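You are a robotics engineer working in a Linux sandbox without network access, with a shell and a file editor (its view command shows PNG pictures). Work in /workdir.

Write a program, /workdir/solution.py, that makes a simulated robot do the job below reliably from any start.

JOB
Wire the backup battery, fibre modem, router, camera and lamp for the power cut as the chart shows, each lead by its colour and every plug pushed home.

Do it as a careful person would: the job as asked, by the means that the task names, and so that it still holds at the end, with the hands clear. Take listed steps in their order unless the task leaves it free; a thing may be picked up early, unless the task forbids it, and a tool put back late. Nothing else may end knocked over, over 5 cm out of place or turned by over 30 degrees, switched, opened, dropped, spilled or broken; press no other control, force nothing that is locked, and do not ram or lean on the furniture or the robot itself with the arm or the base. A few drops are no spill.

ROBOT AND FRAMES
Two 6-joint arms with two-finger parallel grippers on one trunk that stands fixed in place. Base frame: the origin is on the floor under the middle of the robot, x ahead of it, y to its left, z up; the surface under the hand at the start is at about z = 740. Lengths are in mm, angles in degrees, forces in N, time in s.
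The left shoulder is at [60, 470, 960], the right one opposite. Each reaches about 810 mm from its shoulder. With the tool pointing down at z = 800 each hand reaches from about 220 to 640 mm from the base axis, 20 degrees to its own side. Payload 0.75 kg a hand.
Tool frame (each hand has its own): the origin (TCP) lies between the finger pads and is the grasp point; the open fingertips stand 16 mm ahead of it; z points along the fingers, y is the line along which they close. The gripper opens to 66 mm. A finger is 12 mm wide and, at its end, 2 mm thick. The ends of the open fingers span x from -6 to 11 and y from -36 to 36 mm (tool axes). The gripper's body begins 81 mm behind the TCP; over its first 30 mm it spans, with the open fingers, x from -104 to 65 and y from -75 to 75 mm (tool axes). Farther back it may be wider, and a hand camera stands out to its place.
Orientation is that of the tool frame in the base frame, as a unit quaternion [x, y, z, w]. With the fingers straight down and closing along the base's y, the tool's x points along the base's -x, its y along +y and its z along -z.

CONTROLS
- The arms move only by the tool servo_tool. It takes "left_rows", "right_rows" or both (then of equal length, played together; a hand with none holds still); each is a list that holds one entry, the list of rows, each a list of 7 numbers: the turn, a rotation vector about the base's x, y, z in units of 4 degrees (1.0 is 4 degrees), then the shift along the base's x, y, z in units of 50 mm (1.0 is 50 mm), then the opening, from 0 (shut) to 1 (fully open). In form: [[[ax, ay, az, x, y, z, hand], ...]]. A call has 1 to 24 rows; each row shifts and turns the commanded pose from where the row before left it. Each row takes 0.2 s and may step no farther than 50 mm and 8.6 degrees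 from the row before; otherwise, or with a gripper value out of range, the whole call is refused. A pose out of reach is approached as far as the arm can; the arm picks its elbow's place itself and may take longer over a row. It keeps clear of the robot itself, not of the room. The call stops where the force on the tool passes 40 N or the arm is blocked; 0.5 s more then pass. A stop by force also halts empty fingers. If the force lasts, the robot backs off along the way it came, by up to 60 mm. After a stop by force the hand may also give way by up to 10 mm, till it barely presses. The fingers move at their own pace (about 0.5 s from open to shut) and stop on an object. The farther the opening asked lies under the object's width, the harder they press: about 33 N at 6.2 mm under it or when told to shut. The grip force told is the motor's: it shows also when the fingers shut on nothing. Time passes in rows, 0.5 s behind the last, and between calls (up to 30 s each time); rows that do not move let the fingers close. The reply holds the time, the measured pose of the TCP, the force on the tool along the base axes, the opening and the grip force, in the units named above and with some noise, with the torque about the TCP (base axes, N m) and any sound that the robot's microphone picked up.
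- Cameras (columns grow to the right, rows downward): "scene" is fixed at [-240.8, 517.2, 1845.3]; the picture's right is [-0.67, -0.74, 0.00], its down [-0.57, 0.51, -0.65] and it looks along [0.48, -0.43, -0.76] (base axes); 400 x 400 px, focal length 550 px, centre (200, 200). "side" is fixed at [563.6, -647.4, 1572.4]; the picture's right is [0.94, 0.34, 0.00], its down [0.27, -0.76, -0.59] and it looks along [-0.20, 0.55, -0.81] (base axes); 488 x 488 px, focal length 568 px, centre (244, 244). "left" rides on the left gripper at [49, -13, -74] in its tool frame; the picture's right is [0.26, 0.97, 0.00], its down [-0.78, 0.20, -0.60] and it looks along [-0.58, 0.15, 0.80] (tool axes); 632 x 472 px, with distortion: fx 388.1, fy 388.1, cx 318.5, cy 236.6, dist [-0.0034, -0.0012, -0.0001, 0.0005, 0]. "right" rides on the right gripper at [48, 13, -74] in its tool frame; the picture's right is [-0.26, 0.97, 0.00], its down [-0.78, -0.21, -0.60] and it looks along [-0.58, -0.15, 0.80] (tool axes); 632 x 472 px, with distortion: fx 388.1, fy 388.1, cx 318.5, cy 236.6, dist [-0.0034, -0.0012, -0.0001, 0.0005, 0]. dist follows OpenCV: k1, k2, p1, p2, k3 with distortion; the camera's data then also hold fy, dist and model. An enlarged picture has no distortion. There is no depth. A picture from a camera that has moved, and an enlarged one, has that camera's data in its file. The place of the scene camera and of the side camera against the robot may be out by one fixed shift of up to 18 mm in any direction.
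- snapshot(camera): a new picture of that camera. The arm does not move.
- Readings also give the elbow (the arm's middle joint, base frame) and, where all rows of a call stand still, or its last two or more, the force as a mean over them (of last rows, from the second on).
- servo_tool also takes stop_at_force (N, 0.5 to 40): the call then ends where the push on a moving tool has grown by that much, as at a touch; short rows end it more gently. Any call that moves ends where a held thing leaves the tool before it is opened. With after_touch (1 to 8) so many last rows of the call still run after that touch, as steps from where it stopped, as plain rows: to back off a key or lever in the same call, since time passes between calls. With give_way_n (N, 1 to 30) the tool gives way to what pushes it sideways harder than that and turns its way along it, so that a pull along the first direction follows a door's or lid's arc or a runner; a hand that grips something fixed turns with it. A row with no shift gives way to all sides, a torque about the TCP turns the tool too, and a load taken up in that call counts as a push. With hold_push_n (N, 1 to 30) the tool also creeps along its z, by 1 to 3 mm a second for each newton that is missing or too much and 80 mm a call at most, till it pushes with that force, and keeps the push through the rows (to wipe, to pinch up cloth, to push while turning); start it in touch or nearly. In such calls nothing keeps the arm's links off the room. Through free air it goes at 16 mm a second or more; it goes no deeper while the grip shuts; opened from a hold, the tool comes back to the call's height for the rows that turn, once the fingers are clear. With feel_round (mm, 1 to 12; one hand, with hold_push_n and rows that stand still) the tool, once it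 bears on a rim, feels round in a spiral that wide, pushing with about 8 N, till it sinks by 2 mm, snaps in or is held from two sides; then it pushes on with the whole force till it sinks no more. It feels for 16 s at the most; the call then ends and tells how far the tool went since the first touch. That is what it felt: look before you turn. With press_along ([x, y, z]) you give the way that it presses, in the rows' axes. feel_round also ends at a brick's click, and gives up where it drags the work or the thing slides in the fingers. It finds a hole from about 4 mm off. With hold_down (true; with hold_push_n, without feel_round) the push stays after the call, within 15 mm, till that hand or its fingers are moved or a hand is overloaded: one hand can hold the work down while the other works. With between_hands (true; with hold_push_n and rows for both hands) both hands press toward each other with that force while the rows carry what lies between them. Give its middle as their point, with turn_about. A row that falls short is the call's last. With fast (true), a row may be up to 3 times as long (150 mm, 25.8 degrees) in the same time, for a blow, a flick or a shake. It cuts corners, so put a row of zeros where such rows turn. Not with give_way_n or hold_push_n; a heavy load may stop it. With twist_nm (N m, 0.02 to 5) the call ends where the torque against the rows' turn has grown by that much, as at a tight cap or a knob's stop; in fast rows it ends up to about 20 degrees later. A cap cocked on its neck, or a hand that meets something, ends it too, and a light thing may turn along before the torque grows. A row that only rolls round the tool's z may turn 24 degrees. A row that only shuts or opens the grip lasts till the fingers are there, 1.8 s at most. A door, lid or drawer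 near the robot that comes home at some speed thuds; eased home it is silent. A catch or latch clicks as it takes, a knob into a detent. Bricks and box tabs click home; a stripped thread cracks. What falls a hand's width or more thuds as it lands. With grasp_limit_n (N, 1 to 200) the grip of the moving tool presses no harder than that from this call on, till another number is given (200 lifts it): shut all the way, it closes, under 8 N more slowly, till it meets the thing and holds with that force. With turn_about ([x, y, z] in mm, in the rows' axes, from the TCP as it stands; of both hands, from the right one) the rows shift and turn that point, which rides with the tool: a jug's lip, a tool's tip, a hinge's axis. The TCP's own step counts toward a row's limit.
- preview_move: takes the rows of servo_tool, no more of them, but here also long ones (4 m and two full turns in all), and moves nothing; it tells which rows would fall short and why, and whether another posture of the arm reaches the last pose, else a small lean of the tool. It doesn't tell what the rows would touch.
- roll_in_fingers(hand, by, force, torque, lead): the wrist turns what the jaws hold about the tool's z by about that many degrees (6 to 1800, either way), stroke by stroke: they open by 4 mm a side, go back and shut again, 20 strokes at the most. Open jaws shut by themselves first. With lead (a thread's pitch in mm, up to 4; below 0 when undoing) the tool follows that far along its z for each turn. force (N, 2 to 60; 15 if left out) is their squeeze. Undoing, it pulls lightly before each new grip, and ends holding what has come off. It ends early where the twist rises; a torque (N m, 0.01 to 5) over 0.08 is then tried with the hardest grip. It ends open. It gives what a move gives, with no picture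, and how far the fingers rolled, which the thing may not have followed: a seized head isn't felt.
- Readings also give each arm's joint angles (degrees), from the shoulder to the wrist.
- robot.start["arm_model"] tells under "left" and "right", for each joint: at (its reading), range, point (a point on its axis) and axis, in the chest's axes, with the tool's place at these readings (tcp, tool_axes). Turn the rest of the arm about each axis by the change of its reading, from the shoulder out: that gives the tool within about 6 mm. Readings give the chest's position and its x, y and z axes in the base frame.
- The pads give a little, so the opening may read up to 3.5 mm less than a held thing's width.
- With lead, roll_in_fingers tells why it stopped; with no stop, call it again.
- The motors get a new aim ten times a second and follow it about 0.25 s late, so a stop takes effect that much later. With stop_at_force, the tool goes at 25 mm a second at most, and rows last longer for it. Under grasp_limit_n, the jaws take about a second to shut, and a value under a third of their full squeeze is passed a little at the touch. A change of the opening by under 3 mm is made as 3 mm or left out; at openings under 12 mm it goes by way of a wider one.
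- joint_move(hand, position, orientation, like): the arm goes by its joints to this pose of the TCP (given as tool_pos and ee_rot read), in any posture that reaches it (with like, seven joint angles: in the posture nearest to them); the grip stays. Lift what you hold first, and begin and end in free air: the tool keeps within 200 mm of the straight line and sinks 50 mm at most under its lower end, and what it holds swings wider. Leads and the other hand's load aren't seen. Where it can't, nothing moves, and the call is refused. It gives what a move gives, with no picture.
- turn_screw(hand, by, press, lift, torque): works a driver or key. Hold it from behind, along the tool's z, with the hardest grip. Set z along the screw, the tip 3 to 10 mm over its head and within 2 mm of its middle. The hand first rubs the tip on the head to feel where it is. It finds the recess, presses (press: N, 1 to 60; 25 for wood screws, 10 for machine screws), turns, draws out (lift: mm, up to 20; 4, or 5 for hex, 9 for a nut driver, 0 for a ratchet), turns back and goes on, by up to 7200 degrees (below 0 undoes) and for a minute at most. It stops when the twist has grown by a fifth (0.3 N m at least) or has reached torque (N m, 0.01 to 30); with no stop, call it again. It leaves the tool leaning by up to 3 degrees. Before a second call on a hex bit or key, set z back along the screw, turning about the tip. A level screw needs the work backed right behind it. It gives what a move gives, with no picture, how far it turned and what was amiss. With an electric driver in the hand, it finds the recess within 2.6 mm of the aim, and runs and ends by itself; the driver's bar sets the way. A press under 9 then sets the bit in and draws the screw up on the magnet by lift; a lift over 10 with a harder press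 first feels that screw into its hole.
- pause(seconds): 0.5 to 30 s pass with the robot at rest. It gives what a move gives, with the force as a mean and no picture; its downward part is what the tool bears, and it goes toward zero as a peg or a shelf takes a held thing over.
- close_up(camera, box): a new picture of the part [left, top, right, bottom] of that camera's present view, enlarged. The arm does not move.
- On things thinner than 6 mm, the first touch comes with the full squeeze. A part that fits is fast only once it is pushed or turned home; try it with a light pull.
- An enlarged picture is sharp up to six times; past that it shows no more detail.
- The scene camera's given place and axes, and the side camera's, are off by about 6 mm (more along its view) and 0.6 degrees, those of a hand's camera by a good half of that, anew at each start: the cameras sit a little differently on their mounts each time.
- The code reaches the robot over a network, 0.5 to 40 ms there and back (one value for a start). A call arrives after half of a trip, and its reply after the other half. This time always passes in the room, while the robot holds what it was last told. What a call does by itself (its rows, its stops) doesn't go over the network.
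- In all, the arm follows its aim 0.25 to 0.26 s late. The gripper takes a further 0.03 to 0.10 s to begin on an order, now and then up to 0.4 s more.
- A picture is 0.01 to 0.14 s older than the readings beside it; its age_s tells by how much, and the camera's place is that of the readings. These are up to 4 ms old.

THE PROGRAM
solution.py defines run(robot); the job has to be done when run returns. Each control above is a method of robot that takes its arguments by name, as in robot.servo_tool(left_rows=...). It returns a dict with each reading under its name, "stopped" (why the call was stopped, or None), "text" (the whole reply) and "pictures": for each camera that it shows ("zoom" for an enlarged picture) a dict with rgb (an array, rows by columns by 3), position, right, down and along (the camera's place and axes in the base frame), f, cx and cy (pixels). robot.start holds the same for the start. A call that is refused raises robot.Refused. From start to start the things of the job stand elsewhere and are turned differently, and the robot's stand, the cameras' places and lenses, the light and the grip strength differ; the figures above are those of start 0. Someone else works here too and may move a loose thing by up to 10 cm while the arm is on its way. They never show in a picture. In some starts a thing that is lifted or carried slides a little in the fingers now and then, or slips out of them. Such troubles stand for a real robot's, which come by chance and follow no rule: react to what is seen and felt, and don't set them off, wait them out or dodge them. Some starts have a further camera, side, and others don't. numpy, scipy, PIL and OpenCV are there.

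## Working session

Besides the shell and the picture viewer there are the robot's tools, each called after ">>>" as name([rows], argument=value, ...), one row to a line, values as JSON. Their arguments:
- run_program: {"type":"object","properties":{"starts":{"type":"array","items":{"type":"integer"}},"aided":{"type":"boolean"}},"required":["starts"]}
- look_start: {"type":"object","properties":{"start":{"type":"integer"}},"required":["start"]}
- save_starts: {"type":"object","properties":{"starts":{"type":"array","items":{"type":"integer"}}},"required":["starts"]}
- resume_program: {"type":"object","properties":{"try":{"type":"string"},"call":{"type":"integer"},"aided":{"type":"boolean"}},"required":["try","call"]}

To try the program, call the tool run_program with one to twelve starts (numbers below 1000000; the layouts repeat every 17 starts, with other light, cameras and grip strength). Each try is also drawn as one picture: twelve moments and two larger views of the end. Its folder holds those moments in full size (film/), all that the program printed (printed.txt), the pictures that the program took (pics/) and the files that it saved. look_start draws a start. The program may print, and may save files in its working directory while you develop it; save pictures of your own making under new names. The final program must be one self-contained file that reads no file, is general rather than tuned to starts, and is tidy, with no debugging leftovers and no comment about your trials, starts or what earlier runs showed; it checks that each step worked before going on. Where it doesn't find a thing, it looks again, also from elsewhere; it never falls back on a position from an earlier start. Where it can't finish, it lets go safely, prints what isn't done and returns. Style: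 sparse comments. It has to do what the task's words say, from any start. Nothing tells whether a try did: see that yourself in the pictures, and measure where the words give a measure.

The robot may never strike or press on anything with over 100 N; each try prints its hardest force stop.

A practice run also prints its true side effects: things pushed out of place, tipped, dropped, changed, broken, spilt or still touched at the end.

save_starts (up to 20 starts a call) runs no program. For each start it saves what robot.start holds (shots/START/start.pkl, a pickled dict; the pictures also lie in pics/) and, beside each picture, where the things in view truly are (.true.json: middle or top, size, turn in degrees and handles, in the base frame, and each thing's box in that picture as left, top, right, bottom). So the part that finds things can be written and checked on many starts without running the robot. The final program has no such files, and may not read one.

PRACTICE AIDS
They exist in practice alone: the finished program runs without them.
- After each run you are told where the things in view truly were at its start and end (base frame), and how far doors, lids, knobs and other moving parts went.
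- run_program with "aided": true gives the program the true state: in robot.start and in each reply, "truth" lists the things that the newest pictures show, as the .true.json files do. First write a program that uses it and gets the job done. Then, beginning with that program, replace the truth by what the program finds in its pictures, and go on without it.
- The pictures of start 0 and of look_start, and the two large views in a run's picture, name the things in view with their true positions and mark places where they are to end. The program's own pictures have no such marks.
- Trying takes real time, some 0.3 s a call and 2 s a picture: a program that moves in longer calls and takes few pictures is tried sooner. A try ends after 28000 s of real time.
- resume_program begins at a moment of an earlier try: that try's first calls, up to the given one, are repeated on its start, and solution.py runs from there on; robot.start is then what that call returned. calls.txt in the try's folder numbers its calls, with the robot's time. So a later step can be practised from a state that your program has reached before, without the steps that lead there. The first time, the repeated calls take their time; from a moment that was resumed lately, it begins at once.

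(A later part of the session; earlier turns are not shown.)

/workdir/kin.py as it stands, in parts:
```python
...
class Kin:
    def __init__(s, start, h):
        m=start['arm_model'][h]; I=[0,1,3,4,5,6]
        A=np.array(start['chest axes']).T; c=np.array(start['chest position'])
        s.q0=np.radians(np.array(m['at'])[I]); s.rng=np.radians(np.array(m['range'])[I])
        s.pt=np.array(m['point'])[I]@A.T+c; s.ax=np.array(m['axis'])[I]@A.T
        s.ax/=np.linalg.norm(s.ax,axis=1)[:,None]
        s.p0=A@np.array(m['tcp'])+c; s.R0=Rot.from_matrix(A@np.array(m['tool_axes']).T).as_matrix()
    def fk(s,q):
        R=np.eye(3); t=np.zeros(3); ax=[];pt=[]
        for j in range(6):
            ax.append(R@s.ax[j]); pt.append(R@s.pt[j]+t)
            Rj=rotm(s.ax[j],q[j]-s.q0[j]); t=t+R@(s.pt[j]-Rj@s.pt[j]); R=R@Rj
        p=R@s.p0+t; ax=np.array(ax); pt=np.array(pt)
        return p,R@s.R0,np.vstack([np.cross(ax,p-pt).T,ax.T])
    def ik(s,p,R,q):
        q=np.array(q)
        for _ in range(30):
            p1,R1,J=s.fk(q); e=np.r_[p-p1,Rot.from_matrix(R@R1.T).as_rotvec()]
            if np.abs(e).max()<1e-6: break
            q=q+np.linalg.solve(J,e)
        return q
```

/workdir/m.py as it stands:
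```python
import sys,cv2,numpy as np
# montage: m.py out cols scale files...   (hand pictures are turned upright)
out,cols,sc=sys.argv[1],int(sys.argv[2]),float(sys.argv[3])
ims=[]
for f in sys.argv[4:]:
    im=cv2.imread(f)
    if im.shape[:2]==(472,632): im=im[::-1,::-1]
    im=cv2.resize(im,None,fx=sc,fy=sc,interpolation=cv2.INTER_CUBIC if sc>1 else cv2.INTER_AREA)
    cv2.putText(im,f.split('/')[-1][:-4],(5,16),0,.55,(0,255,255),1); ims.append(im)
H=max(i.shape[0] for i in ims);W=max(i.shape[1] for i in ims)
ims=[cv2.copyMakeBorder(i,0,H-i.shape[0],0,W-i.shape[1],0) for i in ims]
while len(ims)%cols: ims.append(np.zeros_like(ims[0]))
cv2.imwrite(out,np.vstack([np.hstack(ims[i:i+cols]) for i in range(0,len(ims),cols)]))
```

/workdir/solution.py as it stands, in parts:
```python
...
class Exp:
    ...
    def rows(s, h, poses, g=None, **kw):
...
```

```bash
cd /workdir; P=runs/003_start0/pics; python3 m.py v/a.png 5 0.6 $(ls $P/*_left.png | sed -n '2,23p' | awk 'NR%2==1') $(ls $P/*_right.png | sed -n '2,29p'| awk 'NR%2==1')
```

```text
(no output)
```

View /workdir/v/a.png

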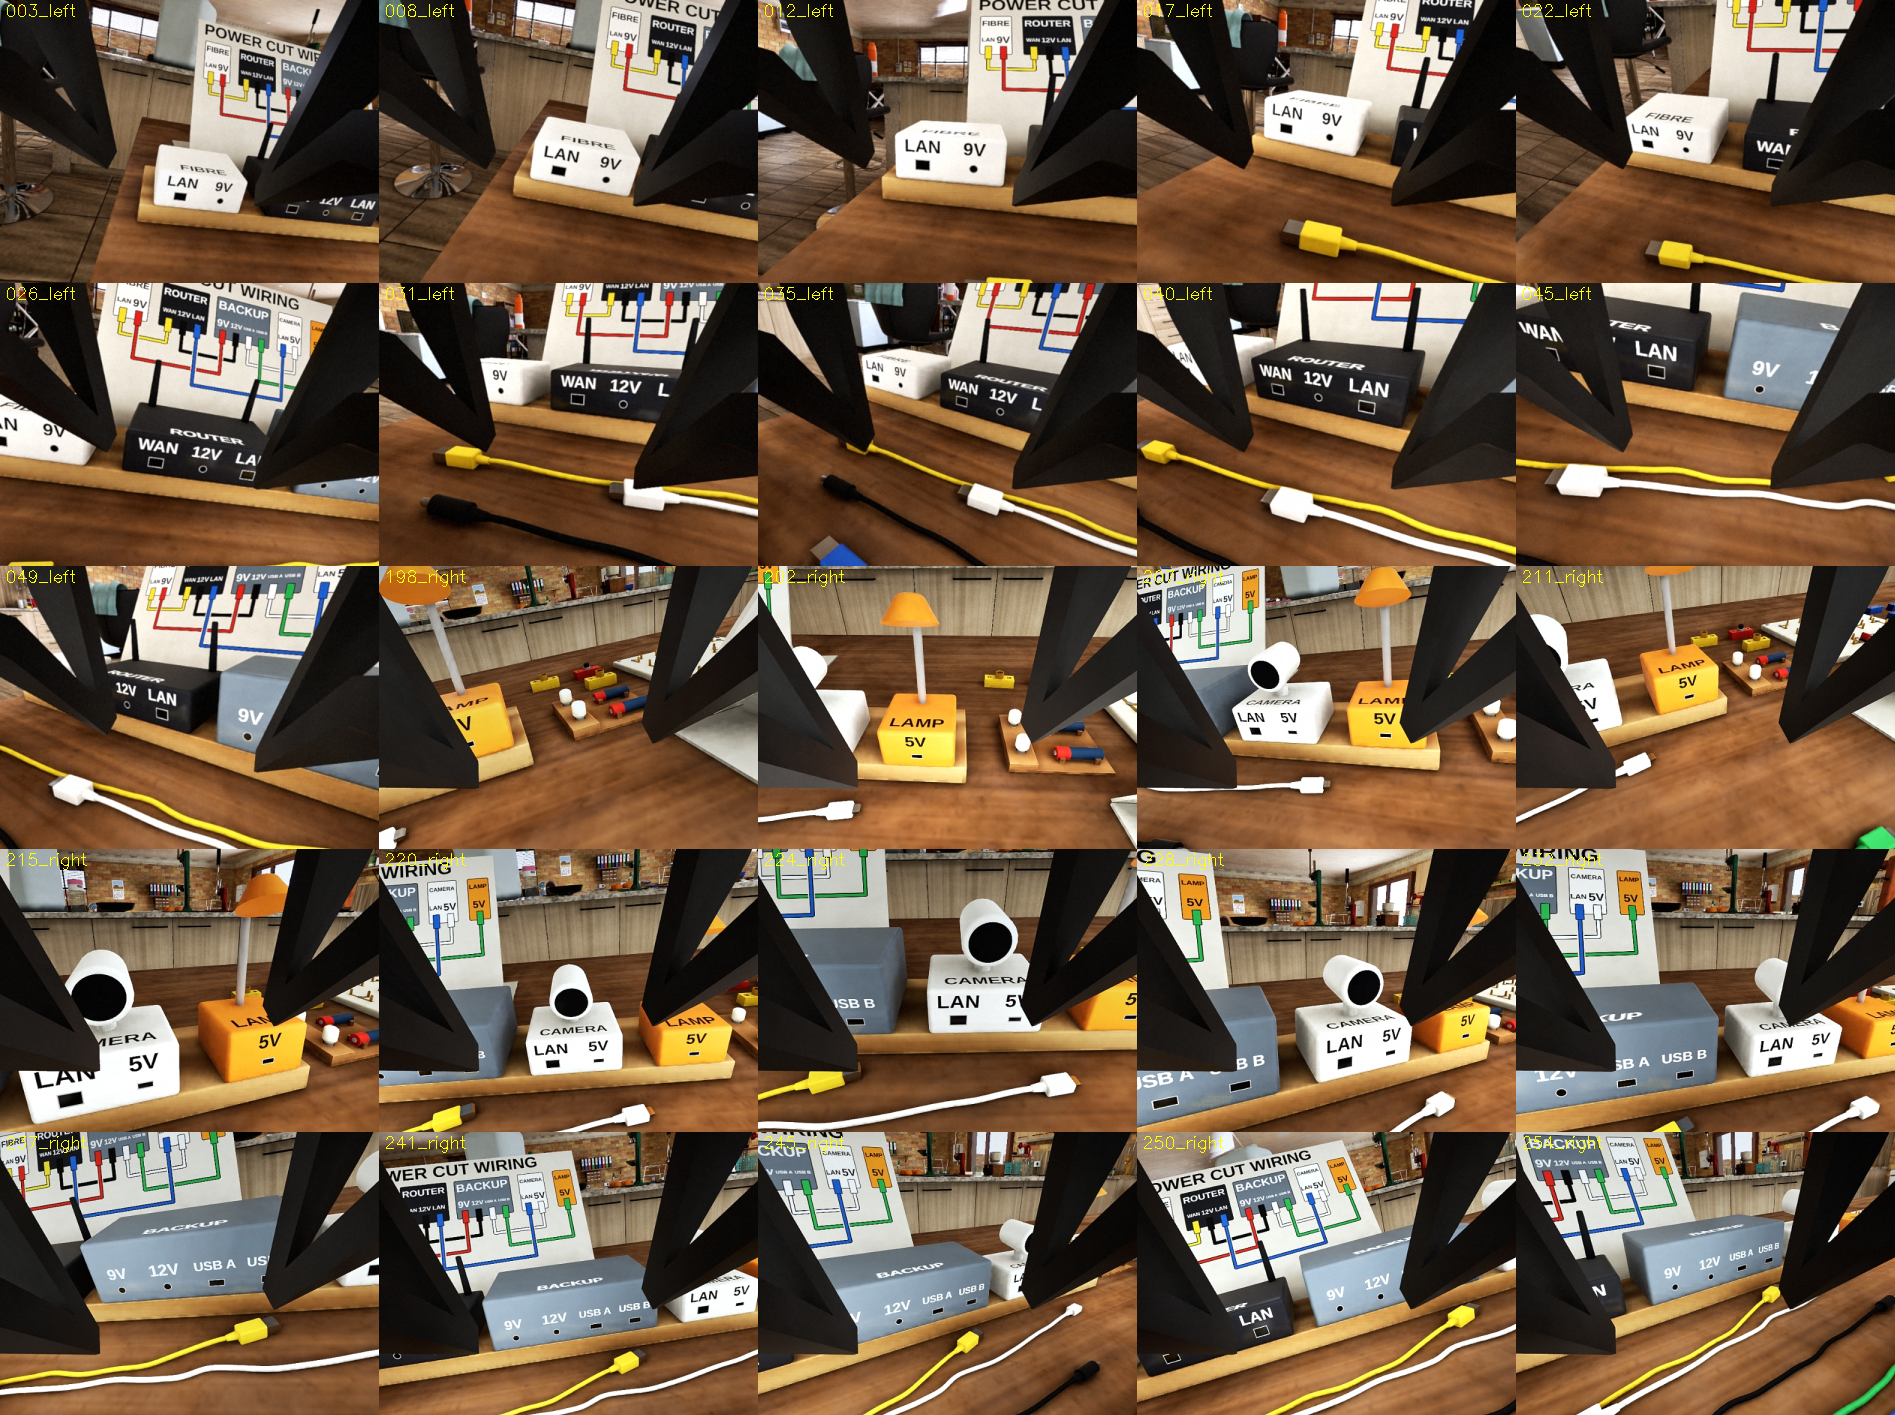

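```bash
cd /workdir; cat > ba.py <<'E'
import pickle,numpy as np,cv2,json,glob
from scipy.spatial.transform import Rotation as Rot
from scipy.optimize import least_squares
from scipy.sparse import lil_matrix
np.set_printoptions(precision=2,suppress=True,linewidth=170)
L=pickle.load(open('runs/003_start0/log.pkl','rb'))
P=[(h,p) for k,h,p in L if k=='pic']
P+=[(h,L[0][2]['pictures'][h]|{'read':L[0][2]}) for h in ('left','right')]
mask={}
for h in ('left','right'):
    st=np.array([p['rgb'].max(2) for hh,p in P if hh==h])
    m=(np.percentile(st,85,axis=0)<75).astype(np.uint8); m=cv2.morphologyEx(m,cv2.MORPH_OPEN,np.ones((5,5)))
    mask[h]=255*(1-cv2.dilate(m,np.ones((11,11))))
cv2.imwrite('v/mask.png',np.hstack(list(mask.values())))
sift=cv2.SIFT_create(contrastThreshold=0.015,enable_precise_upscale=True)
F=[]
for h,p in P:
    g=cv2.cvtColor(p['rgb'],cv2.COLOR_RGB2GRAY)
    k,d=sift.detectAndCompute(g,mask[h])
    K=np.array([[p['f'],0,p['cx']-.5],[0,p['fy'],p['cy']-.5],[0,0,1]])
    u=cv2.undistortPoints(np.array([x.pt for x in k])[:,None],K,p['dist'])[:,0]
    d=np.sqrt(d/d.sum(1,keepdims=True))
    F.append((u,d))
Rs=[Rot.from_matrix(np.array([p['right'],p['down'],p['along']]).T) for h,p in P]
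Cs=np.array([p['position'] for h,p in P])
par={}
def find(a):
    while par.setdefault(a,a)!=a: a=par[a]
    return a
bf=cv2.BFMatcher()
for i in range(len(P)):
    for j in range(i):
        m=[a for a,b in bf.knnMatch(F[i][1],F[j][1],k=2) if a.distance<.72*b.distance]
        if len(m)<15: continue
        a=F[i][0][[x.queryIdx for x in m]];b=F[j][0][[x.trainIdx for x in m]]
        E,inl=cv2.findEssentialMat(a,b,np.eye(3),cv2.RANSAC,.999,1/388)
        if inl is None or inl.sum()<14: continue
        for x,o in zip(m,inl[:,0]):
            if o: par[find((i,x.queryIdx))]=find((j,x.trainIdx))
T={}
for a in list(par): T.setdefault(find(a),[]).append(a)
T=[t for t in T.values() if len(t)>=3 and len({a[0] for a in t})==len(t)]
X=[];obs=[]
for t in T:
    A=np.zeros((3,3));b=np.zeros(3);ds=[]
    for i,k in t:
        d=Rs[i].apply(np.r_[F[i][0][k],1]);d/=np.linalg.norm(d);M=np.eye(3)-np.outer(d,d);A+=M;b+=M@Cs[i];ds.append(d)
    x=np.linalg.solve(A+1e-9*np.eye(3),b); d=np.mean(ds,0); c=Cs[[i for i,k in t]].mean(0)
    if (x-c)@d<80 or (x-c)@d>3000: x=c+d*2000
    obs+=[(i,len(X),*F[i][0][k]) for i,k in t];X.append(x)
X=np.array(X);obs=np.array(obs);print(len(X),len(obs))
pickle.dump((P,Rs,Cs,X,obs,mask),open('ba0.pkl','wb'))
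E
time python3 ba.py
cat > ba2.py <<'E'
import pickle,numpy as np,cv2
from scipy.spatial.transform import Rotation as Rot
np.set_printoptions(precision=2,suppress=True,linewidth=170)
P,Rs,Cs,X,obs,mask=pickle.load(open('ba0.pkl','rb'))
R0=np.array([r.as_matrix() for r in Rs]);C0=Cs.copy();R=R0.copy();C=C0.copy()
ci=obs[:,0].astype(int);pi=obs[:,1].astype(int);uv=obs[:,2:];n=len(R);m=len(X)
def skew(v):
    S=np.zeros((len(v),3,3));S[:,0,1]=-v[:,2];S[:,0,2]=v[:,1];S[:,1,0]=v[:,2];S[:,1,2]=-v[:,0];S[:,2,0]=-v[:,1];S[:,2,1]=v[:,0];return S
for it in range(80):
    d=X[pi]-C[ci]; c=np.einsum('nji,nj->ni',R[ci],d); z=np.maximum(c[:,2],20)
    r=(c[:,:2]/z[:,None]-uv)*388
    s=max(.5,30*.85**it); w=1/(1+(r**2).sum(1)/s**2)*(c[:,2]>20)/max(1,s)**2*4
    Jp=np.zeros((len(r),2,3));Jp[:,0,0]=Jp[:,1,1]=388/z;Jp[:,:,2]=-388*c[:,:2]/z[:,None]**2
    JX=Jp@R[ci].transpose(0,2,1);Jc=np.concatenate([-JX,JX@skew(d)],2)
    U=np.zeros((n,6,6));np.add.at(U,ci,w[:,None,None]*Jc.transpose(0,2,1)@Jc)
    V=np.zeros((m,3,3));np.add.at(V,pi,w[:,None,None]*JX.transpose(0,2,1)@JX)
    W=np.zeros((n,m,6,3));W[ci,pi]=w[:,None,None]*Jc.transpose(0,2,1)@JX
    gc=np.zeros((n,6));np.add.at(gc,ci,w[:,None]*np.einsum('nij,ni->nj',Jc,r))
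    gp=np.zeros((m,3));np.add.at(gp,pi,w[:,None]*np.einsum('nij,ni->nj',JX,r))
    pw=np.r_[[1/8**2]*3,[1/np.radians(4)**2]*3]
    U+=np.diag(pw);gc+=pw*np.c_[C-C0,Rot.from_matrix(R@R0.transpose(0,2,1)).as_rotvec()]
    dist=np.linalg.norm(X-C.mean(0),axis=1)
    V+=np.eye(3)*(1/(dist*.3)**2)[:,None,None]
    Vi=np.linalg.inv(V);Y=(W@Vi[None]).transpose(0,2,1,3).reshape(6*n,3*m);Wm=W.transpose(0,2,1,3).reshape(6*n,3*m)
    S=-Y@Wm.T
    for i in range(n):S[6*i:6*i+6,6*i:6*i+6]+=U[i]
    dc=-np.linalg.solve(S,gc.ravel()-Y@gp.ravel());dp=-np.einsum('nij,nj->ni',Vi,gp+(Wm.T@dc).reshape(m,3))
    dc=dc.reshape(n,6);C+=dc[:,:3];R=Rot.from_rotvec(dc[:,3:]).as_matrix()@R;X=X+dp
    if it%10==9:print(it,np.median(np.linalg.norm(r,axis=1)),(np.linalg.norm(r,axis=1)<1).mean())
e=np.linalg.norm(r,axis=1)
for i in range(n):print(P[i][0],C0[i],C[i]-C0[i],Rot.from_matrix(R[i]@R0[i].T).as_rotvec(degrees=True),(e[ci==i]<1).sum())
pickle.dump((P,R,C,X,obs,e,mask),open('ba1.pkl','wb'))
E
time python3 ba2.py
```

```text
2100 10524
9 0.6497019524563479 0.6785442797415432
19 0.3070615287477324 0.8300076016723679
29 0.24234742898104694 0.8259217027746104
39 0.23969440290124333 0.8244963892056253
49 0.23985093295943866 0.8246864310148233
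59 0.23979872993425302 0.8245914101102243
69 0.23962511181776808 0.8246864310148233
79 0.2396190673307842 0.8244963892056253
left [272.7 341.6 913.4] [1.85 1.49 0.49] [ 0.69  1.64 -2.22] 196
left [270.2 309.  917.2] [2.   1.2  1.85] [ 0.6   1.67 -2.34] 166
left [295.6 297.3 885.8] [1.39 0.04 0.74] [ 0.62  1.42 -2.25] 202
left [281.7 275.2 868.9] [-0.23  0.07  1.91] [ 0.49  1.62 -2.36] 40
left [297.4 245.1 850.4] [ 0.16 -1.33  0.62] [ 0.58  1.29 -2.24] 173
left [305.7 236.3 895.1] [ 0.46 -0.96  1.39] [ 0.64  1.59 -2.17] 66
left [285.4 199.5 849.8] [-0.86 -1.11  1.7 ] [ 0.61  1.31 -2.27] 136
left [321.2 199.1 852.7] [-1.11 -1.87  0.79] [ 0.63  1.44 -2.29] 69
left [304.4 166.4 917.7] [ 0.13 -1.72  1.75] [ 0.58  1.51 -2.21] 82
left [301.9 142.1 898. ] [-0.22 -2.    1.99] [ 0.54  1.47 -2.26] 67
left [300.2 165.7 897.3] [-1.41 -0.31  1.19] [ 0.66  1.23 -2.21] 260
left [253.8 102.  903.9] [-1.1  -1.39  3.14] [ 0.64  1.17 -2.14] 240
left [267.   97.4 836.7] [-3.48 -1.84  2.25] [ 0.59  1.23 -2.21] 133
left [269.5  80.8 849. ] [-3.2  -1.81  2.1 ] [ 0.62  1.21 -2.17] 207
left [268.7  50.6 877.8] [-2.75 -2.33  2.98] [ 0.62  1.26 -2.2 ] 122
left [255.3  25.6 886.8] [-2.85 -2.47  2.96] [ 0.58  1.19 -2.08] 286
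left [321.1  20.9 872.4] [-3.59 -4.26  1.58] [ 0.65  1.28 -2.1 ] 76
left [263.2  46.8 911.5] [-3.88 -0.41  2.72] [ 0.69  1.11 -2.18] 105
left [324.6  13.9 873.3] [-5.4  -3.02  0.74] [ 0.57  0.85 -2.25] 54
left [296.5 -23.1 854.8] [-5.07 -3.67  2.16] [ 0.75  1.21 -2.03] 59
left [322.7 -55.3 871.7] [-5.15 -5.26  1.95] [ 0.61  1.26 -1.91] 125
left [281.4 -19.  859.5] [-6.35 -1.73  2.08] [ 0.7   0.96 -2.04] 192
right [ 301.  -424.6  871.5] [-4.44 -1.56  0.84] [-2.33  0.84  3.87] 226
right [ 281.3 -418.5  893. ] [-2.3  -2.86  0.4 ] [-3.05  0.26  3.66] 243
right [ 325.6 -418.5  944.8] [-0.67 -3.53 -1.61] [-4.54  0.35  2.45] 146
right [ 317.9 -365.9  889.3] [-1.96 -5.4  -2.51] [-3.28 -0.39  3.39] 183
right [ 298.1 -402.7  910.1] [-4.3   1.47 -1.14] [-3.82  0.84  3.16] 162
right [ 332.9 -379.1  913. ] [-1.39  1.22 -1.11] [-3.66  0.11  3.04] 117
right [ 287.3 -316.5  923.2] [-0.61 -5.7  -3.64] [-3.47 -1.13  2.82] 147
right [ 332.2 -327.7  894.3] [ 0.63  0.93 -2.02] [-2.94 -0.71  3.25] 136
right [ 347.7 -280.2  891.3] [ 1.73 -0.55  0.4 ] [-2.51 -1.21  3.44] 220
right [ 332.6 -275.9  892. ] [-1.72 -2.17 -5.7 ] [-3.16 -0.87  3.05] 102
right [ 294.6 -266.4  943.4] [ 2.91  1.66 -0.09] [-2.77 -1.61  2.66] 256
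right [ 296.3 -273.   912.9] [-1.95  1.52 -5.11] [-3.33 -0.84  2.78] 58
right [ 330.3 -232.9  903. ] [ 1.54  1.08 -3.48] [-2.83 -1.55  2.77] 122
right [ 298.7 -201.5  856.5] [-0.54  6.    1.2 ] [-1.26 -1.19  3.82] 201
right [ 324.5 -165.3  890.3] [3.29 1.53 1.64] [-1.82 -2.44  2.97] 265
right [ 283.2 -151.1  937.2] [3.61 2.56 2.22] [-1.65 -2.64  2.5 ] 284
right [ 321.4 -134.4  910.3] [4.44 2.09 0.32] [-1.95 -2.72  2.41] 269
right [ 301.8 -123.5  910.2] [ 2.57  0.26 -5.06] [-2.51 -2.68  2.06] 143
right [ 301.6 -132.5  892.6] [ 0.07  5.87 -3.48] [-2.06 -1.79  2.76] 139
right [318.8 -77.5 906.8] [4.1  2.5  0.07] [-1.74 -3.05  2.06] 241
right [253.  -76.8 933.3] [4.05 6.15 1.34] [-1.19 -2.91  2.09] 337
right [302.4 -36.3 863.9] [ 1.47  2.63 -1.43] [-1.46 -2.91  2.27] 160
right [274.7 -13.4 930.9] [ 4.83  0.54 -1.15] [-1.59 -3.85  0.99] 221
right [331.3   4.7 901.1] [ 1.9  -1.47 -7.7 ] [-2.66 -3.63  0.44] 69
right [259.1  -1.5 887.7] [1.72 7.57 1.63] [-0.74 -2.83  2.26] 318
right [308.6  -2.7 905.3] [4.29 9.36 1.23] [-1.31 -3.16  1.45] 287
right [265.5  62.  889.5] [ 3.32  1.58 -0.69] [-1.21 -4.11  0.31] 168
right [271.7  76.6 882.4] [2.9  2.99 0.31] [-1.   -3.95  0.46] 237
left [ 331.9  160.8 1074.4] [ 4.67 -1.32  3.14] [ 0.36  1.56 -2.12] 57
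right [ 268.  -144.8 1106.2] [ 6.53 -0.24 -7.87] [-3.68 -3.24 -0.88] 107
real	1m11.934s
user	1m30.416s
sys	0m0.950s

real	0m3.835s
user	0m7.076s
sys	0m0.296s
```

```bash
cd /workdir; cat > cal1.py <<'E'
import pickle,numpy as np,cv2
from kin import *
from scipy.optimize import least_squares
np.set_printoptions(precision=2,suppress=True,linewidth=170)
P,R,C,X,obs,e,mask=pickle.load(open('ba1.pkl','rb'))
L=pickle.load(open('runs/003_start0/log.pkl','rb'));st=L[0][2]
K={h:Kin(st,h) for h in('left','right')}
D=[]
for (h,p),r,c in zip(P,R,C):
    rd=p['read'];q=np.radians(np.array(rd[h+'_joint angles'])[[0,1,3,4,5,6]])
    Rt=Rot.from_quat(rd[h+'_ee_rot']).as_matrix();pt=np.array(rd[h+'_tool_pos'])
    Rc=np.array([p['right'],p['down'],p['along']]).T
    q=K[h].ik(pt,Rt,q)
    J=K[h].fk(q)[2].copy();J[:3]/=1000
    tau=J.T@np.r_[rd.get(h+'_mean force',rd[h+'_wrist_force']),rd[h+'_moment']]
    D.append((h,q,Rt.T@(p['position']-pt),Rt.T@Rc,r,c,Rc,p['position'],tau))
for h in K:
    print(h,np.mean([d[2] for d in D if d[0]==h],0),np.std([d[2] for d in D if d[0]==h],0))
    print(np.round(Rot.from_matrix([d[3] for d in D if d[0]==h]).mean().as_matrix().T,4).tolist())
def res(x,mode,show=False):
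    out=[];G=Rot.from_rotvec(x[:3]/57.3).as_matrix()
    for h,q,tc,Rtc,r,c,Rc,pc,tau in D:
        y=x[7:25] if h=='left' else x[25:43]
        p0,R0,J=K[h].fk(q)
        dq=y[:6]/57.3
        if mode>=1:
            g=J[:3].T@[0,0,-1.]/400
            dq=dq+y[12:18]/57.3*g
        p1,R1,_=K[h].fk(q+dq)
        dR=R1@R0.T; Rm=dR@Rc@Rot.from_rotvec(y[9:12]/57.3).as_matrix(); pm=p1+dR@(pc-p0)+R1@y[6:9]
        cc=G@((c-[400,0,800])*(1+x[6]/100))+[400,0,800]+x[3:6]
        out.append(np.r_[pm-cc,Rot.from_matrix(Rm@(G@r).T).as_rotvec(degrees=True)*4])
    if show:return np.array(out)
    pr=np.r_[[.01]*7,([1/10]*6+[1/10]*3+[1/1]*3+[1/5]*6)*2]
    return np.r_[np.ravel(out),x*pr]
for mode in (0,1):
    s=least_squares(res,np.zeros(43),args=(mode,),loss='soft_l1',f_scale=.5);x=s.x
    o=res(x,mode,True);print('mode',mode,x[:7]);print(x[7:25]);print(x[25:]);print(o[:22].std(0),o[22:].std(0))
print(o)
pickle.dump(x,open('gauge.pkl','wb'))
E
python3 cal1.py
```

```text
left [ 47.62 -13.81 -74.13] [0.2  0.22 0.25]
[[0.2566, 0.9665, 0.0008], [-0.775, 0.2063, -0.5974], [-0.5775, 0.1527, 0.802]]
right [ 48.63  12.64 -73.94] [0.17 0.18 0.17]
[[-0.2552, 0.9669, 0.0006], [-0.7754, -0.2043, -0.5975], [-0.5776, -0.1529, 0.8019]]
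mode 0 [ 0.41 -1.45  1.62  4.31  4.92  1.1  -0.82]
[-0.04  0.06  0.22 -0.61  0.41 -0.44  1.33 -4.32 -2.84  0.03 -0.01  0.03 -0.   -0.    0.   -0.   -0.    0.  ]
[ 2.    0.25 -0.35 -5.72 -0.43  1.58 -6.91 -1.65  9.73  0.04 -0.16 -0.1   0.    0.    0.    0.    0.    0.  ]
[0.34 0.17 0.4  0.16 0.41 0.16] [0.25 0.29 0.27 0.25 0.24 0.23]
mode 1 [ 0.45 -1.43  1.59  3.95  4.83  1.43 -0.83]
[ 0.   -0.21  0.31 -0.58  0.4  -0.43  1.38 -4.28 -2.94  0.09  0.08  0.09  0.    0.18 -0.1  -0.56 -0.01 -0.  ]
[ 2.01  0.17 -0.07 -5.74 -0.42  1.6  -7.08 -1.52  9.59 -0.   -0.11 -0.07  0.    0.01 -0.27  0.64  0.19  0.  ]
[0.34 0.18 0.35 0.14 0.47 0.16] [0.21 0.24 0.25 0.23 0.23 0.22]
[[ 0.07  0.25  0.19 -0.16 -0.43  0.12]
 [ 0.1  -0.18 -0.05 -0.07 -0.2   0.15]
 [-0.07  0.01 -0.1  -0.02 -0.22  0.13]
 [ 0.5   0.09 -0.08  0.05  0.12 -0.22]
 [-0.13 -0.08 -0.32 -0.06 -0.16  0.01]
 [-0.16  0.42 -0.28 -0.12 -0.11 -0.55]
 [ 0.13 -0.33 -0.34 -0.15 -0.11  0.01]
 [-0.12  0.05  0.09 -0.08  0.08 -0.08]
 [ 0.3   0.14 -0.14  0.16 -0.18 -0.06]
 [ 0.1  -0.02 -0.21  0.13  0.1  -0.02]
 [-0.45 -0.03  0.2   0.08 -0.07  0.13]
 [ 0.3  -0.01  0.1  -0.22 -0.04 -0.  ]
 [ 0.06 -0.05 -0.06  0.03 -0.04 -0.06]
 [-0.27 -0.27  0.   -0.01 -0.07  0.  ]
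 [ 0.25  0.1  -0.04 -0.17  0.11  0.04]
 [ 0.07  0.07  0.16  0.02 -0.04  0.12]
 [ 0.09  0.37 -0.07 -0.12  0.37 -0.15]
 [-0.46  0.24  0.7  -0.13  0.21 -0.04]
 [ 0.28 -0.    1.21  0.2   2.06  0.07]
 [-0.7   0.15 -0.03 -0.33  0.07 -0.23]
 [ 0.07  0.23 -0.48  0.25 -0.06  0.15]
 [-0.96 -0.07  0.2  -0.   -0.04  0.03]
 [ 0.31  0.28 -0.77  0.21  0.36  0.85]
 [ 0.38  0.25  0.13  0.4   0.4  -0.19]
 [-0.2  -0.49 -0.43  0.53  0.09 -0.06]
 [ 0.19 -0.11 -0.11  0.41  0.35 -0.07]
 [ 0.11 -0.39 -0.08  0.12 -0.05 -0.12]
 [-0.03 -0.19 -0.4   0.07  0.1  -0.12]
 [ 0.02  0.2   0.25  0.08  0.3   0.03]
 [-0.18  0.03  0.2  -0.07  0.09 -0.06]
 [ 0.33  0.44  0.02  0.52 -0.17 -0.41]
 [-0.07  0.17  0.4   0.03  0.17  0.08]
 [ 0.07  0.2   0.33 -0.03 -0.1  -0.22]
 [-0.15  0.05 -0.01 -0.44 -0.48  0.16]
 [-0.13 -0.14 -0.02 -0.04 -0.08  0.03]
 [ 0.06 -0.05 -0.02  0.    0.06 -0.14]
 [ 0.12 -0.24 -0.19  0.18  0.2  -0.2 ]
 [ 0.39  0.26  0.1   0.1   0.01 -0.09]
 [-0.12  0.   -0.08  0.01  0.07 -0.11]
 [-0.09 -0.11 -0.15 -0.12 -0.14  0.04]
 [-0.23  0.18  0.39 -0.13 -0.4  -0.04]
 [ 0.01 -0.16  0.07  0.02  0.05 -0.05]
 [-0.13  0.11  0.21 -0.05 -0.2   0.  ]
 [ 0.05 -0.09  0.06 -0.03 -0.    0.02]
 [-0.15  0.03 -0.06 -0.16  0.    0.07]
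 [ 0.37 -0.38  0.04  0.09 -0.14  0.21]
 [-0.33  0.09  0.34 -0.19 -0.16 -0.05]
 [-0.35 -0.23 -0.03 -0.03 -0.34  0.08]
 [ 0.06 -0.34 -0.3  -0.11  0.02  0.43]
 [ 0.12 -0.57 -0.04 -0.11  0.02  0.33]
 [ 0.29 -0.14 -0.16  0.45  0.23  0.  ]
 [-0.31  0.07  0.2  -0.28 -0.49  0.15]]
```

```bash
cd /workdir; cat > board1.py <<'E'
import pickle,numpy as np,cv2
from scipy.spatial.transform import Rotation as Rot
np.set_printoptions(precision=2,suppress=True,linewidth=170)
P,R,C,X,obs,e,mask=pickle.load(open('ba1.pkl','rb'));x=pickle.load(open('gauge.pkl','rb'))
G=Rot.from_rotvec(x[:3]/57.3).as_matrix()
T=lambda c:((c-[400,0,800])*(1+x[6]/100))@G.T+[400,0,800]+x[3:6]
X=T(X);C=T(C);R=G@R
pi=obs[:,1].astype(int);cnt=np.bincount(pi[e<.8],minlength=len(X))
Y=X[(cnt>=4)&(X[:,0]<800)&(X[:,2]>700)]
im=np.full((1000,1800,3),255,np.uint8)
for p in Y:
    cv2.circle(im,(int(900-p[1]*1.6),int(500-(p[0]-400)*1.6)),1,(0,0,int(np.clip((p[2]-740)*3,0,255))),-1)
    cv2.circle(im,(int(900-p[1]*1.6),int(950-(p[2]-740)*1.6)),1,(0,0,0),-1)
cv2.imwrite('v/a.png',im)
best=0
rng=np.random.default_rng(0)
Z=Y[(Y[:,0]<560)&(Y[:,2]>762)&(Y[:,2]<800)]
for _ in range(3000):
    a,b,c=Z[rng.choice(len(Z),3,replace=False)];n=np.cross(b-a,c-a);n/=np.linalg.norm(n);i=np.abs((Z-a)@n)<.7
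    if i.sum()>best:best=i.sum();I=i
c=Z[I].mean(0);n=np.linalg.svd(Z[I]-c)[2][2];n*=np.sign(n[0]);print(best,len(Z),c,n*100,np.degrees(np.arctan2(n[1],n[0])))
for y in range(-450,350,50):
    s=(Z[:,1]>y)&(Z[:,1]<y+50)
    if s.any():print(y,s.sum(),np.percentile((Z[s]-c)@n,[25,50,75]))
pickle.dump((P,R,C,c,n,mask),open('board1.pkl','wb'))
E
python3 board1.py
```

```text
61 74 [490.04  35.18 793.98] [99.91  0.41 -4.27] 0.23624780455265623
-400 1 [0.07 0.07 0.07]
-300 1 [-2.04 -2.04 -2.04]
-250 2 [0.68 1.39 2.11]
-200 10 [-0.07  0.03  0.1 ]
-150 9 [-0.04  0.07  0.11]
-100 4 [-0.05  0.04  0.1 ]
-50 3 [-0.54 -0.53 -0.17]
50 14 [-0.71 -0.08  0.49]
100 6 [-0.43 -0.37 -0.34]
150 12 [-0.27  0.04  0.26]
250 9 [-0.44  0.24  0.34]
300 3 [0.67 2.69 2.9 ]
```

```bash
cd /workdir; cat > board2.py <<'E'
import pickle,numpy as np,cv2
from scipy.spatial.transform import Rotation as Rot
np.set_printoptions(precision=2,suppress=True,linewidth=170)
P,R,C,c,n,mask=pickle.load(open('board1.pkl','rb'))
S=4
ys=np.arange(340,-430,-1/S);zs=np.arange(840,735,-1/S)
Yg,Zg=np.meshgrid(ys,zs);Xg=c[0]-(Yg-c[1])*n[1]/n[0]-.3
W=np.stack([Xg,Yg,Zg],-1).astype(np.float32)
acc=[];
for (h,p),r,cc in zip(P,R,C):
    q=(W-cc.astype(np.float32))@r.astype(np.float32);z=np.maximum(q[...,2],1)
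    a,b=q[...,0]/z,q[...,1]/z;r2=np.minimum(a*a+b*b,3);k=1+p['dist'][0]*r2+p['dist'][1]*r2*r2
    u=(a*k*p['f']+p['cx']-.5).astype(np.float32);v=(b*k*p['f']+p['cy']-.5).astype(np.float32)
    im=cv2.remap(p['rgb'],u,v,cv2.INTER_CUBIC);m=cv2.remap(mask[h],u,v,cv2.INTER_NEAREST)>0
    d=np.linalg.norm(W-cc,axis=2);w=m*(100/d*(Xg-cc[0])/d)**6
    acc.append((im,w.astype(np.float32)))
M=sum(i*w[...,None] for i,w in acc)/(sum(w for i,w in acc)[...,None]+1e-12)
M=M.astype(np.uint8)[...,::-1].copy()
cv2.imwrite('v/mosaic.png',M)
for y in range(-420,340,20):
    u=int((340-y)*S);cv2.line(M,(u,410),(u,420),(0,255,0));cv2.putText(M,str(y),(u-12,405),0,.35,(0,255,0))
cv2.imwrite('v/a.png',np.vstack([M[:,:1540],M[:,1540:3080]]))
E
python3 board2.py
```

```text
(no output)
```

View /workdir/v/a.png

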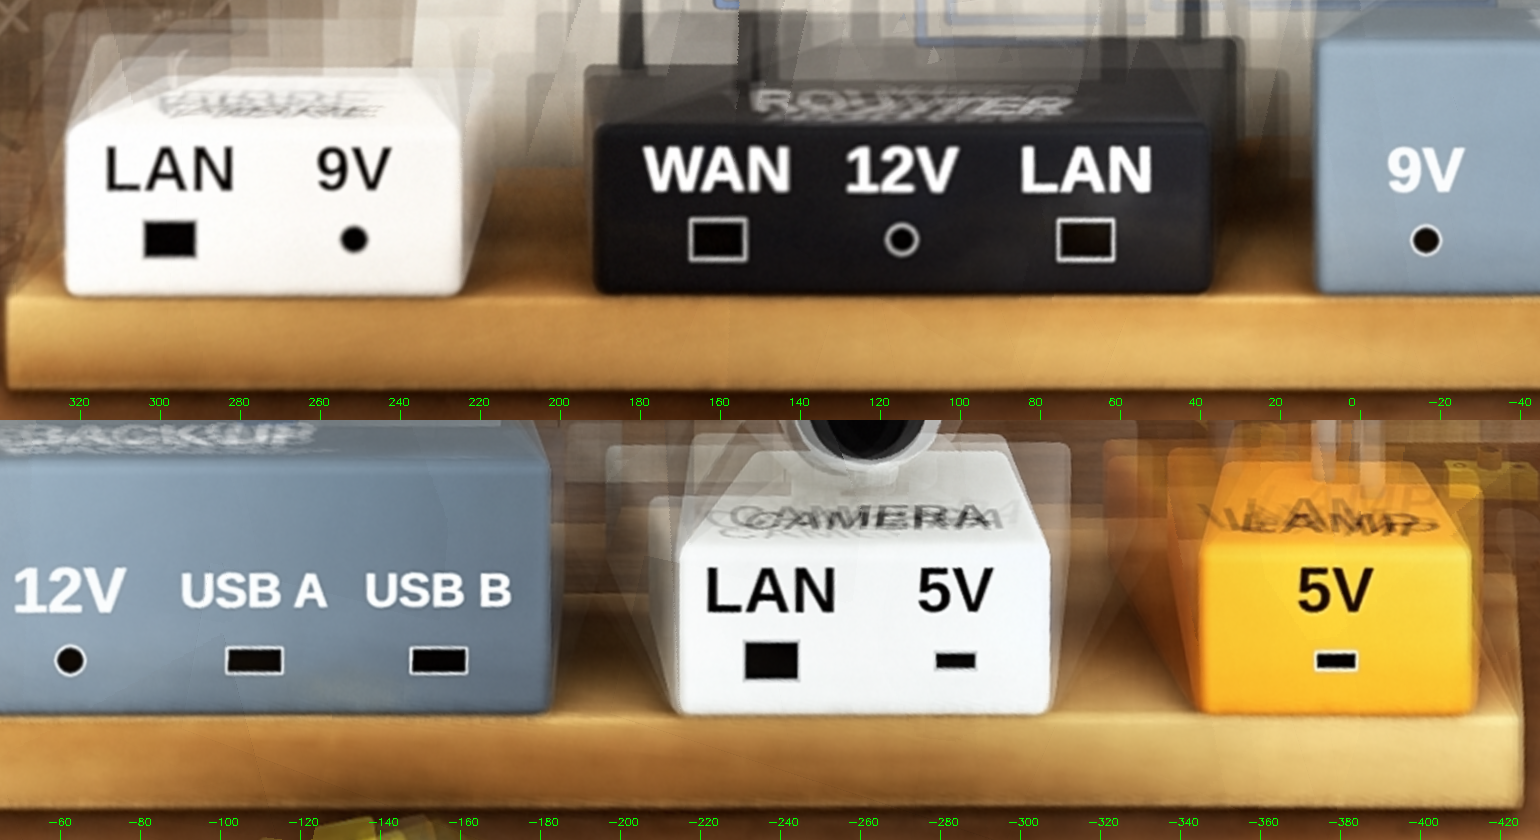

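```bash
cd /workdir; cat > exp/arm.py <<'E'
import numpy as np, pickle, time
from scipy.spatial.transform import Rotation as Rot
np.set_printoptions(precision=2, suppress=True, linewidth=170)

def rotm(v):
    return Rot.from_rotvec(v).as_matrix()
def rotv(R):
    return Rot.from_matrix(R).as_rotvec()
def ori(yaw, pitch, roll=0.0):
    return Rot.from_euler('ZXY', [yaw, roll, -pitch], degrees=True).as_matrix() @ np.diag([-1., 1, -1])
def axis_turn(axis, a):
    x, y, z = axis; K = np.array([[0, -z, y], [z, 0, -x], [-y, x, 0]])
    return np.eye(3) + np.sin(a) * K + (1 - np.cos(a)) * K @ K
JI = [0, 1, 3, 4, 5, 6]
LOG = []
class Arm:
    def __init__(s, robot, h, cal):
        s.robot = robot; s.h = h; start = robot.start
        m = cal['model']
        c = np.array([0, 0, 960.])
        s.q0 = np.radians(np.array(m['at'])[JI])
        s.pt = np.array(m['point'])[JI] + c; s.ax = np.array(m['axis'])[JI]
        s.ax /= np.linalg.norm(s.ax, axis=1)[:, None]
        s.p0 = np.array(m['tcp']) + c; s.R0 = Rot.from_matrix(np.array(m['tool_axes']).T).as_matrix()
        s.off = np.radians(cal['off']); s.cam_p = np.array(cal['cam_p']); s.cam_R = np.array(cal['cam_R'])
        s.band = np.radians([.25, .55, .4, .15, .08, .3]); s.mid = np.zeros(6)
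        s.read(start); s.qc = s.q.copy(); s.g = min(1, start[h + '_gripper_width'] / 66)
    def fk(s, q):
        R = np.eye(3); t = np.zeros(3); ax = []; pt = []
        for j in range(6):
            ax.append(R @ s.ax[j]); pt.append(R @ s.pt[j] + t)
            Rj = axis_turn(s.ax[j], q[j] - s.q0[j]); t = t + R @ (s.pt[j] - Rj @ s.pt[j]); R = R @ Rj
        p = R @ s.p0 + t; ax = np.array(ax); pt = np.array(pt)
        return p, R @ s.R0, np.vstack([np.cross(ax, p - pt).T, ax.T])
    def ik(s, p, R, q):
        q = np.array(q)
        for _ in range(40):
            p1, R1, J = s.fk(q); e = np.r_[p - p1, rotv(R @ R1.T)]
            if np.abs(e).max() < 1e-6: return q
            d = np.linalg.solve(J, e); q = q + d * min(1, .3 / np.abs(d).max())
        raise ValueError('no ik')
    def read(s, r):
        h = s.h; s.last = r
        q = np.radians(np.array(r[h + '_joint angles'])[JI]); p, R, J = s.fk(q)
        e = np.r_[r[h + '_tool_pos'] - p, rotv(Rot.from_quat(r[h + '_ee_rot']).as_matrix() @ R.T)]
        w = np.r_[[1 / .08] * 3, [1 / .0007] * 3]
        A = np.vstack([J * w[:, None], np.eye(6) / .001])
        s.q = q + np.linalg.lstsq(A, np.r_[e * w, np.zeros(6)], rcond=None)[0]
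        s.F = np.array(r.get(h + '_mean force', r[h + '_wrist_force'])); s.M = np.array(r[h + '_moment']); s.width = r[h + '_gripper_width']
    def pose(s):
        return s.fk(s.q + s.off)[:2]
    def send(s, qs, g=None, **kw):
        if g is not None: s.g = g
        for i in range(0, len(qs), 24):
            p0, R0, _ = s.fk(s.qc); rows = []
            for q in qs[i:i + 24]:
                p, R, _ = s.fk(q)
                rows.append([*map(float, np.degrees(rotv(R @ R0.T)) / 4), *map(float, (p - p0) / 50), float(s.g)]); p0, R0 = p, R
            r = s.robot.servo_tool(**{s.h + '_rows': [rows]}, **kw)
            s.qc = q.copy(); s.read(r)
            LOG.append(('move', s.h, dict(r, qc=s.qc.copy(), q=s.q.copy(), kw=kw)))
            extra = [l for l in r['text'].split('\n') if not l.startswith(('left_', 'right_', 'chest', 'clock')) and 'joints allow' not in l]
            if extra or r['stopped']: print('  NOTE', r['clock'], r['stopped'], extra)
        return r
    def move(s, p, R, g=None, step=25, **kw):
        q = s.qc - s.mid + s.off; p0, R0, _ = s.fk(q); d = np.array(p, float) - p0; w = rotv(R @ R0.T)
        n = int(max(1, np.ceil(np.linalg.norm(d) / step), np.ceil(np.degrees(np.linalg.norm(w)) / 6))); qs = []
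        for k in range(1, n + 1):
            q = s.ik(p0 + d * k / n, rotm(w * k / n) @ R0, q); qs.append(q - s.off + s.mid)
        if np.degrees(max(x[2] for x in qs)) > 146: print('ELBOW', np.degrees(max(x[2] for x in qs)))
        return s.send(qs, g, **kw)
    def nudge(s, p, R, rows=2, gain=.9, **kw):
        e = s.ik(np.array(p, float), R, s.q + s.off) - s.off - s.q
        D = s.qc - s.q - s.mid; sg = np.sign(e)
        act = np.abs(e) > np.radians([.015, .015, .015, .04, .04, .08])
        slack = np.maximum(s.band * gain - sg * D, 0)
        qc = s.qc + act * (e + sg * slack); q0 = s.q.copy(); c0 = s.qc.copy()
        r = s.send([c0 + (qc - c0) * (k + 1) / rows for k in range(rows)] + [qc], **kw)
        mv = (s.q - q0) * sg > np.radians([.05, .05, .05, .15, .15, .2])
        s.mid = np.where(mv & act, s.qc - s.q - sg * s.band, s.mid)
        return r
    def err(s, p, R):
        p1, R1 = s.pose(); return np.r_[p1 - p, np.degrees(rotv(R1 @ R.T))]
    def settle(s, p, R, tol=.4, n=5, verbose=False):
        for i in range(n):
            e = s.err(p, R)
            if verbose: print('   settle', e, np.degrees(s.mid))
            if np.linalg.norm(e[:3]) < tol and np.linalg.norm(e[3:]) < .4: break
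            s.nudge(p, R)
        return s.err(p, R)
    def grip(s, w, **kw):
        return s.send([s.qc] * 3, w / 66, **kw)
    def cam(s):
        p, R = s.pose(); return p + R @ s.cam_p, R @ s.cam_R
    def snap(s, tag=''):
        r = s.robot.snapshot(camera=s.h); pic = r['pictures'][s.h]
        LOG.append(('pic', s.h, dict(pic, read=s.last, q=s.q.copy(), cam=s.cam(), tool=s.pose(), truth=r.get('truth'), tag=tag)))
        return pic
    def zoom(s, X, half, tag=''):
        c, R = s.cam(); v = R.T @ (np.array(X) - c); u = v[:2] / v[2] * 388.1 + [318.5, 236.6]
        hw = max(53, half * 388 / v[2]); hh = hw * 472 / 632
        u = np.clip(u, [hw, hh], [632 - hw, 472 - hh])
        r = s.robot.close_up(camera=s.h, box=[float(x) for x in (u[0] - hw, u[1] - hh, u[0] + hw, u[1] + hh)]); pic = r['pictures']['zoom']
        LOG.append(('zoom', s.h, dict(pic, read=s.last, q=s.q.copy(), cam=s.cam(), tool=s.pose(), truth=r.get('truth'), tag=tag)))
        return pic
    def look_pose(s, X, dist, yaw, pitch, px=(318, 150)):
        R = ori(yaw, pitch); d = np.array([(px[0] - 318.5) / 388, (px[1] - 236.6) / 388, 1]); d /= np.linalg.norm(d)
        return np.array(X) - R @ s.cam_R @ d * dist - R @ s.cam_p, R
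def save():
    pickle.dump(LOG, open('log.pkl', 'wb'))
E
cat > mkcal.py <<'E'
import pickle,numpy as np
from scipy.spatial.transform import Rotation as Rot
st=pickle.load(open('shots/0/start.pkl','rb'))
nom={'left':([47.62,-13.81,-74.13],[[0.2566,0.9665,0.0008],[-0.775,0.2063,-0.5974],[-0.5775,0.1527,0.802]]),'right':([48.63,12.64,-73.94],[[-0.2552,0.9669,0.0006],[-0.7754,-0.2043,-0.5975],[-0.5776,-0.1529,0.8019]])}
y={'left':[-0.04,0.06,0.22,-0.61,0.41,-0.44,1.33,-4.32,-2.84,0.03,-0.01,0.03],'right':[2.,0.25,-0.35,-5.72,-0.43,1.58,-6.91,-1.65,9.73,0.04,-0.16,-0.1]}
cal={h:dict(model=st['arm_model'][h],off=y[h][:6],cam_p=(np.array(nom[h][0])+y[h][6:9]).round(2).tolist(),cam_R=(Rot.from_matrix(np.array(nom[h][1]).T)*Rot.from_rotvec(y[h][9:],degrees=True)).as_matrix().round(5).tolist()) for h in y}
open('exp/cal0.py','w').write('CAL = '+repr(cal)+'\n')
E
python3 mkcal.py
cat > exp/e3.py <<'E'
def run(robot):
    L, Rr = Arm(robot, 'left', CAL['left']), Arm(robot, 'right', CAL['right'])
    try:
        Rr.move([330, -330, 980], ori(0, 0))
        for a, plugs in ((L, [('yellow', [397, 228, 746], 97), ('red', [280, 257, 746], 91), ('black', [346, 189, 746], 94), ('whiteA', [401, 89, 745], 98)]), (Rr, [('greenA', [322, 4, 745], 90), ('whiteC', [454, -309, 744], -81), ('red2', [269, -238, 746], -101), ('yellow2', [463, -135, 746], -70)])):
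            for name, X, yaw in plugs:
                views = [(0, 0), (0, 25), (yaw * .8, 10), (-yaw * .6, 10)]
                for y, pit in views:
                    p, R = a.look_pose(X, 170, y, pit, (318, 170))
                    try:
                        q = a.ik(p, R, a.q)
                        if np.degrees(q[2]) > 143: continue
                    except ValueError: continue
                    a.move(p, R)
                    print(name, p, a.settle(p, R, verbose=(y == 0 and pit == 0)))
                    a.snap(name); a.zoom(X, 36, name)
            p = np.array([400, 200. if a is L else -200., 860]); a.move(p, ori(0, 0))
            for w in (66, 50, 35, 20, 12, 0):
                a.grip(w); a.snap('fingers'); print(a.width)
            a.grip(66)
            a.move([330, 330 if a is L else -330, 980], ori(0, 0))
    finally:
        save()
E
cat exp/arm.py exp/cal0.py exp/e3.py > solution.py
```

```text
(no output)
```

>>> run_program(starts=[0], aided=true)

```text
start 0: the program crashed; ended at 223 s after 205 calls; force stops 0; side effects: none; picture: runs/004_start0/film.png
truly, at the start (base frame, mm): yellow lead middle [422.0, 44.0, 743.0]; yellow plug middle [397.0, 228.0, 746.0], turned 7.0 degrees; yellow plug middle [463.0, -135.0, 746.0], turned -160.0 degrees; white lead middle [426.0, -112.0, 743.0]; white plug middle [401.0, 89.0, 745.0], turned 8.0 degrees; white plug middle [454.0, -309.0, 744.0], turned -171.0 degrees; black lead middle [361.0, -13.0, 743.0]; black plug middle [346.0, 189.0, 746.0], turned 4.0 degrees; black plug middle [372.0, -216.0, 746.0], turned -176.0 degrees; green lead middle [321.0, -222.0, 743.0]; green plug middle [322.0, 4.0, 745.0], turned 0.0 degrees; green plug middle [318.0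, -447.0, 744.0], turned 180.0 degrees; red lead middle [286.0, 9.0, 743.0]; red plug middle [280.0, 257.0, 746.0], turned 1.0 degrees; red plug middle [269.0, -238.0, 746.0], turned 169.0 degrees; blue lead middle [299.0, -136.0, 743.0]
truly, at the end (base frame, mm): yellow lead middle [422.0, 44.0, 743.0]; yellow plug middle [397.0, 228.0, 746.0], turned 7.0 degrees; yellow plug middle [463.0, -135.0, 746.0], turned -160.0 degrees; white lead middle [426.0, -112.0, 743.0]; white plug middle [401.0, 89.0, 745.0], turned 8.0 degrees; white plug middle [454.0, -309.0, 744.0], turned -171.0 degrees; black lead middle [361.0, -13.0, 743.0]; black plug middle [346.0, 189.0, 746.0], turned 4.0 degrees; black plug middle [372.0, -216.0, 746.0], turned -176.0 degrees; green lead middle [321.0, -222.0, 743.0]; green plug middle [322.0, 4.0, 745.0], turned 0.0 degrees; green plug middle [318.0, -447.0, 744.0], turned 180.0 degrees; red lead middle [286.0, 9.0, 743.0]; red plug middle [280.0, 257.0, 746.0], turned 1.0 degrees; red plug middle [269.0, -238.0, 746.0], turned 169.0 degrees; blue lead middle [299.0, -136.0, 743.0]
.47  0.1  -0.09 -1.91 -1.32  1.83]
   settle [-1.71  0.09  2.01  0.38 -0.15 -0.29] [ 0.47  0.1  -0.09  0.16 -0.14  0.16]
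   settle [-2.69 -1.29 -0.43 -0.19  0.21  0.11] [ 0.47  1.03 -0.09  0.16 -0.22  0.1 ]
   settle [ 0.29  0.77  0.48  0.09 -0.05  0.16] [ 0.02  1.04 -0.7   0.16 -0.22  0.1 ]
   settle [ 0.29  0.25 -0.91  0.01  0.03 -0.01] [ 0.06  1.04 -0.7   0.16 -0.22  0.1 ]
red2 [ 236.53 -228.56  833.38] [-0.53 -0.23 -0.93 -0.25  0.11 -0.12]
  NOTE 215.0 None ["right hand out of reach, approached as far as the arm can: row 5 (row 5: the arm would meet the robot's body; short by 6.0 mm and 4.0 degrees)"]
  NOTE 215.7 None ["right hand out of reach, approached as far as the arm can: row 1 (row 1: the arm would meet the robot's body; short by 4.0 mm and 2.0 degrees)"]
  NOTE 216.5 None ["right hand out of reach, approached as far as the arm can: row 1 (row 1: the arm would meet the robot's body; short by 4.0 mm and 2.0 degrees)"]
  NOTE 217.2 None ["right hand out of reach, approached as far as the arm can: row 1 (row 1: the arm would meet the robot's body; short by 4.0 mm and 2.0 degrees)"]
  NOTE 217.9 None ["right hand out of reach, approached as far as the arm can: row 1 (row 1: the arm would meet the robot's body; short by 5.0 mm and 2.0 degrees)"]
  NOTE 218.7 None ["right hand out of reach, approached as far as the arm can: row 1 (row 1: the arm would meet the robot's body; short by 8.0 mm and 2.0 degrees)"]
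red2 [ 202.65 -228.56  811.47] [7.16 1.19 6.96 0.53 3.73 0.03]
ELBOW 147.76243543677884
Traceback (most recent call last):
  File "solution.py", line 126, in run
    print(name, p, a.settle(p, R, verbose=(y == 0 and pit == 0)))
                   ~~~~~~~~^^^^^^^^^^^^^^^^^^^^^^^^^^^^^^^^^^^^^
  File "solution.py", line 89, in settle
    s.nudge(p, R)
    ~~~~~~~^^^^^^
  File "solution.py", line 78, in nudge
    r = s.send([c0 + (qc - c0) * (k + 1) / rows for k in range(rows)] + [qc], **kw)
  File "solution.py", line 59, in send
    r = s.robot.servo_tool(**{s.h + '_rows': [rows]}, **kw)
Refused: row 1 steps farther than a row can; nothing moved
```

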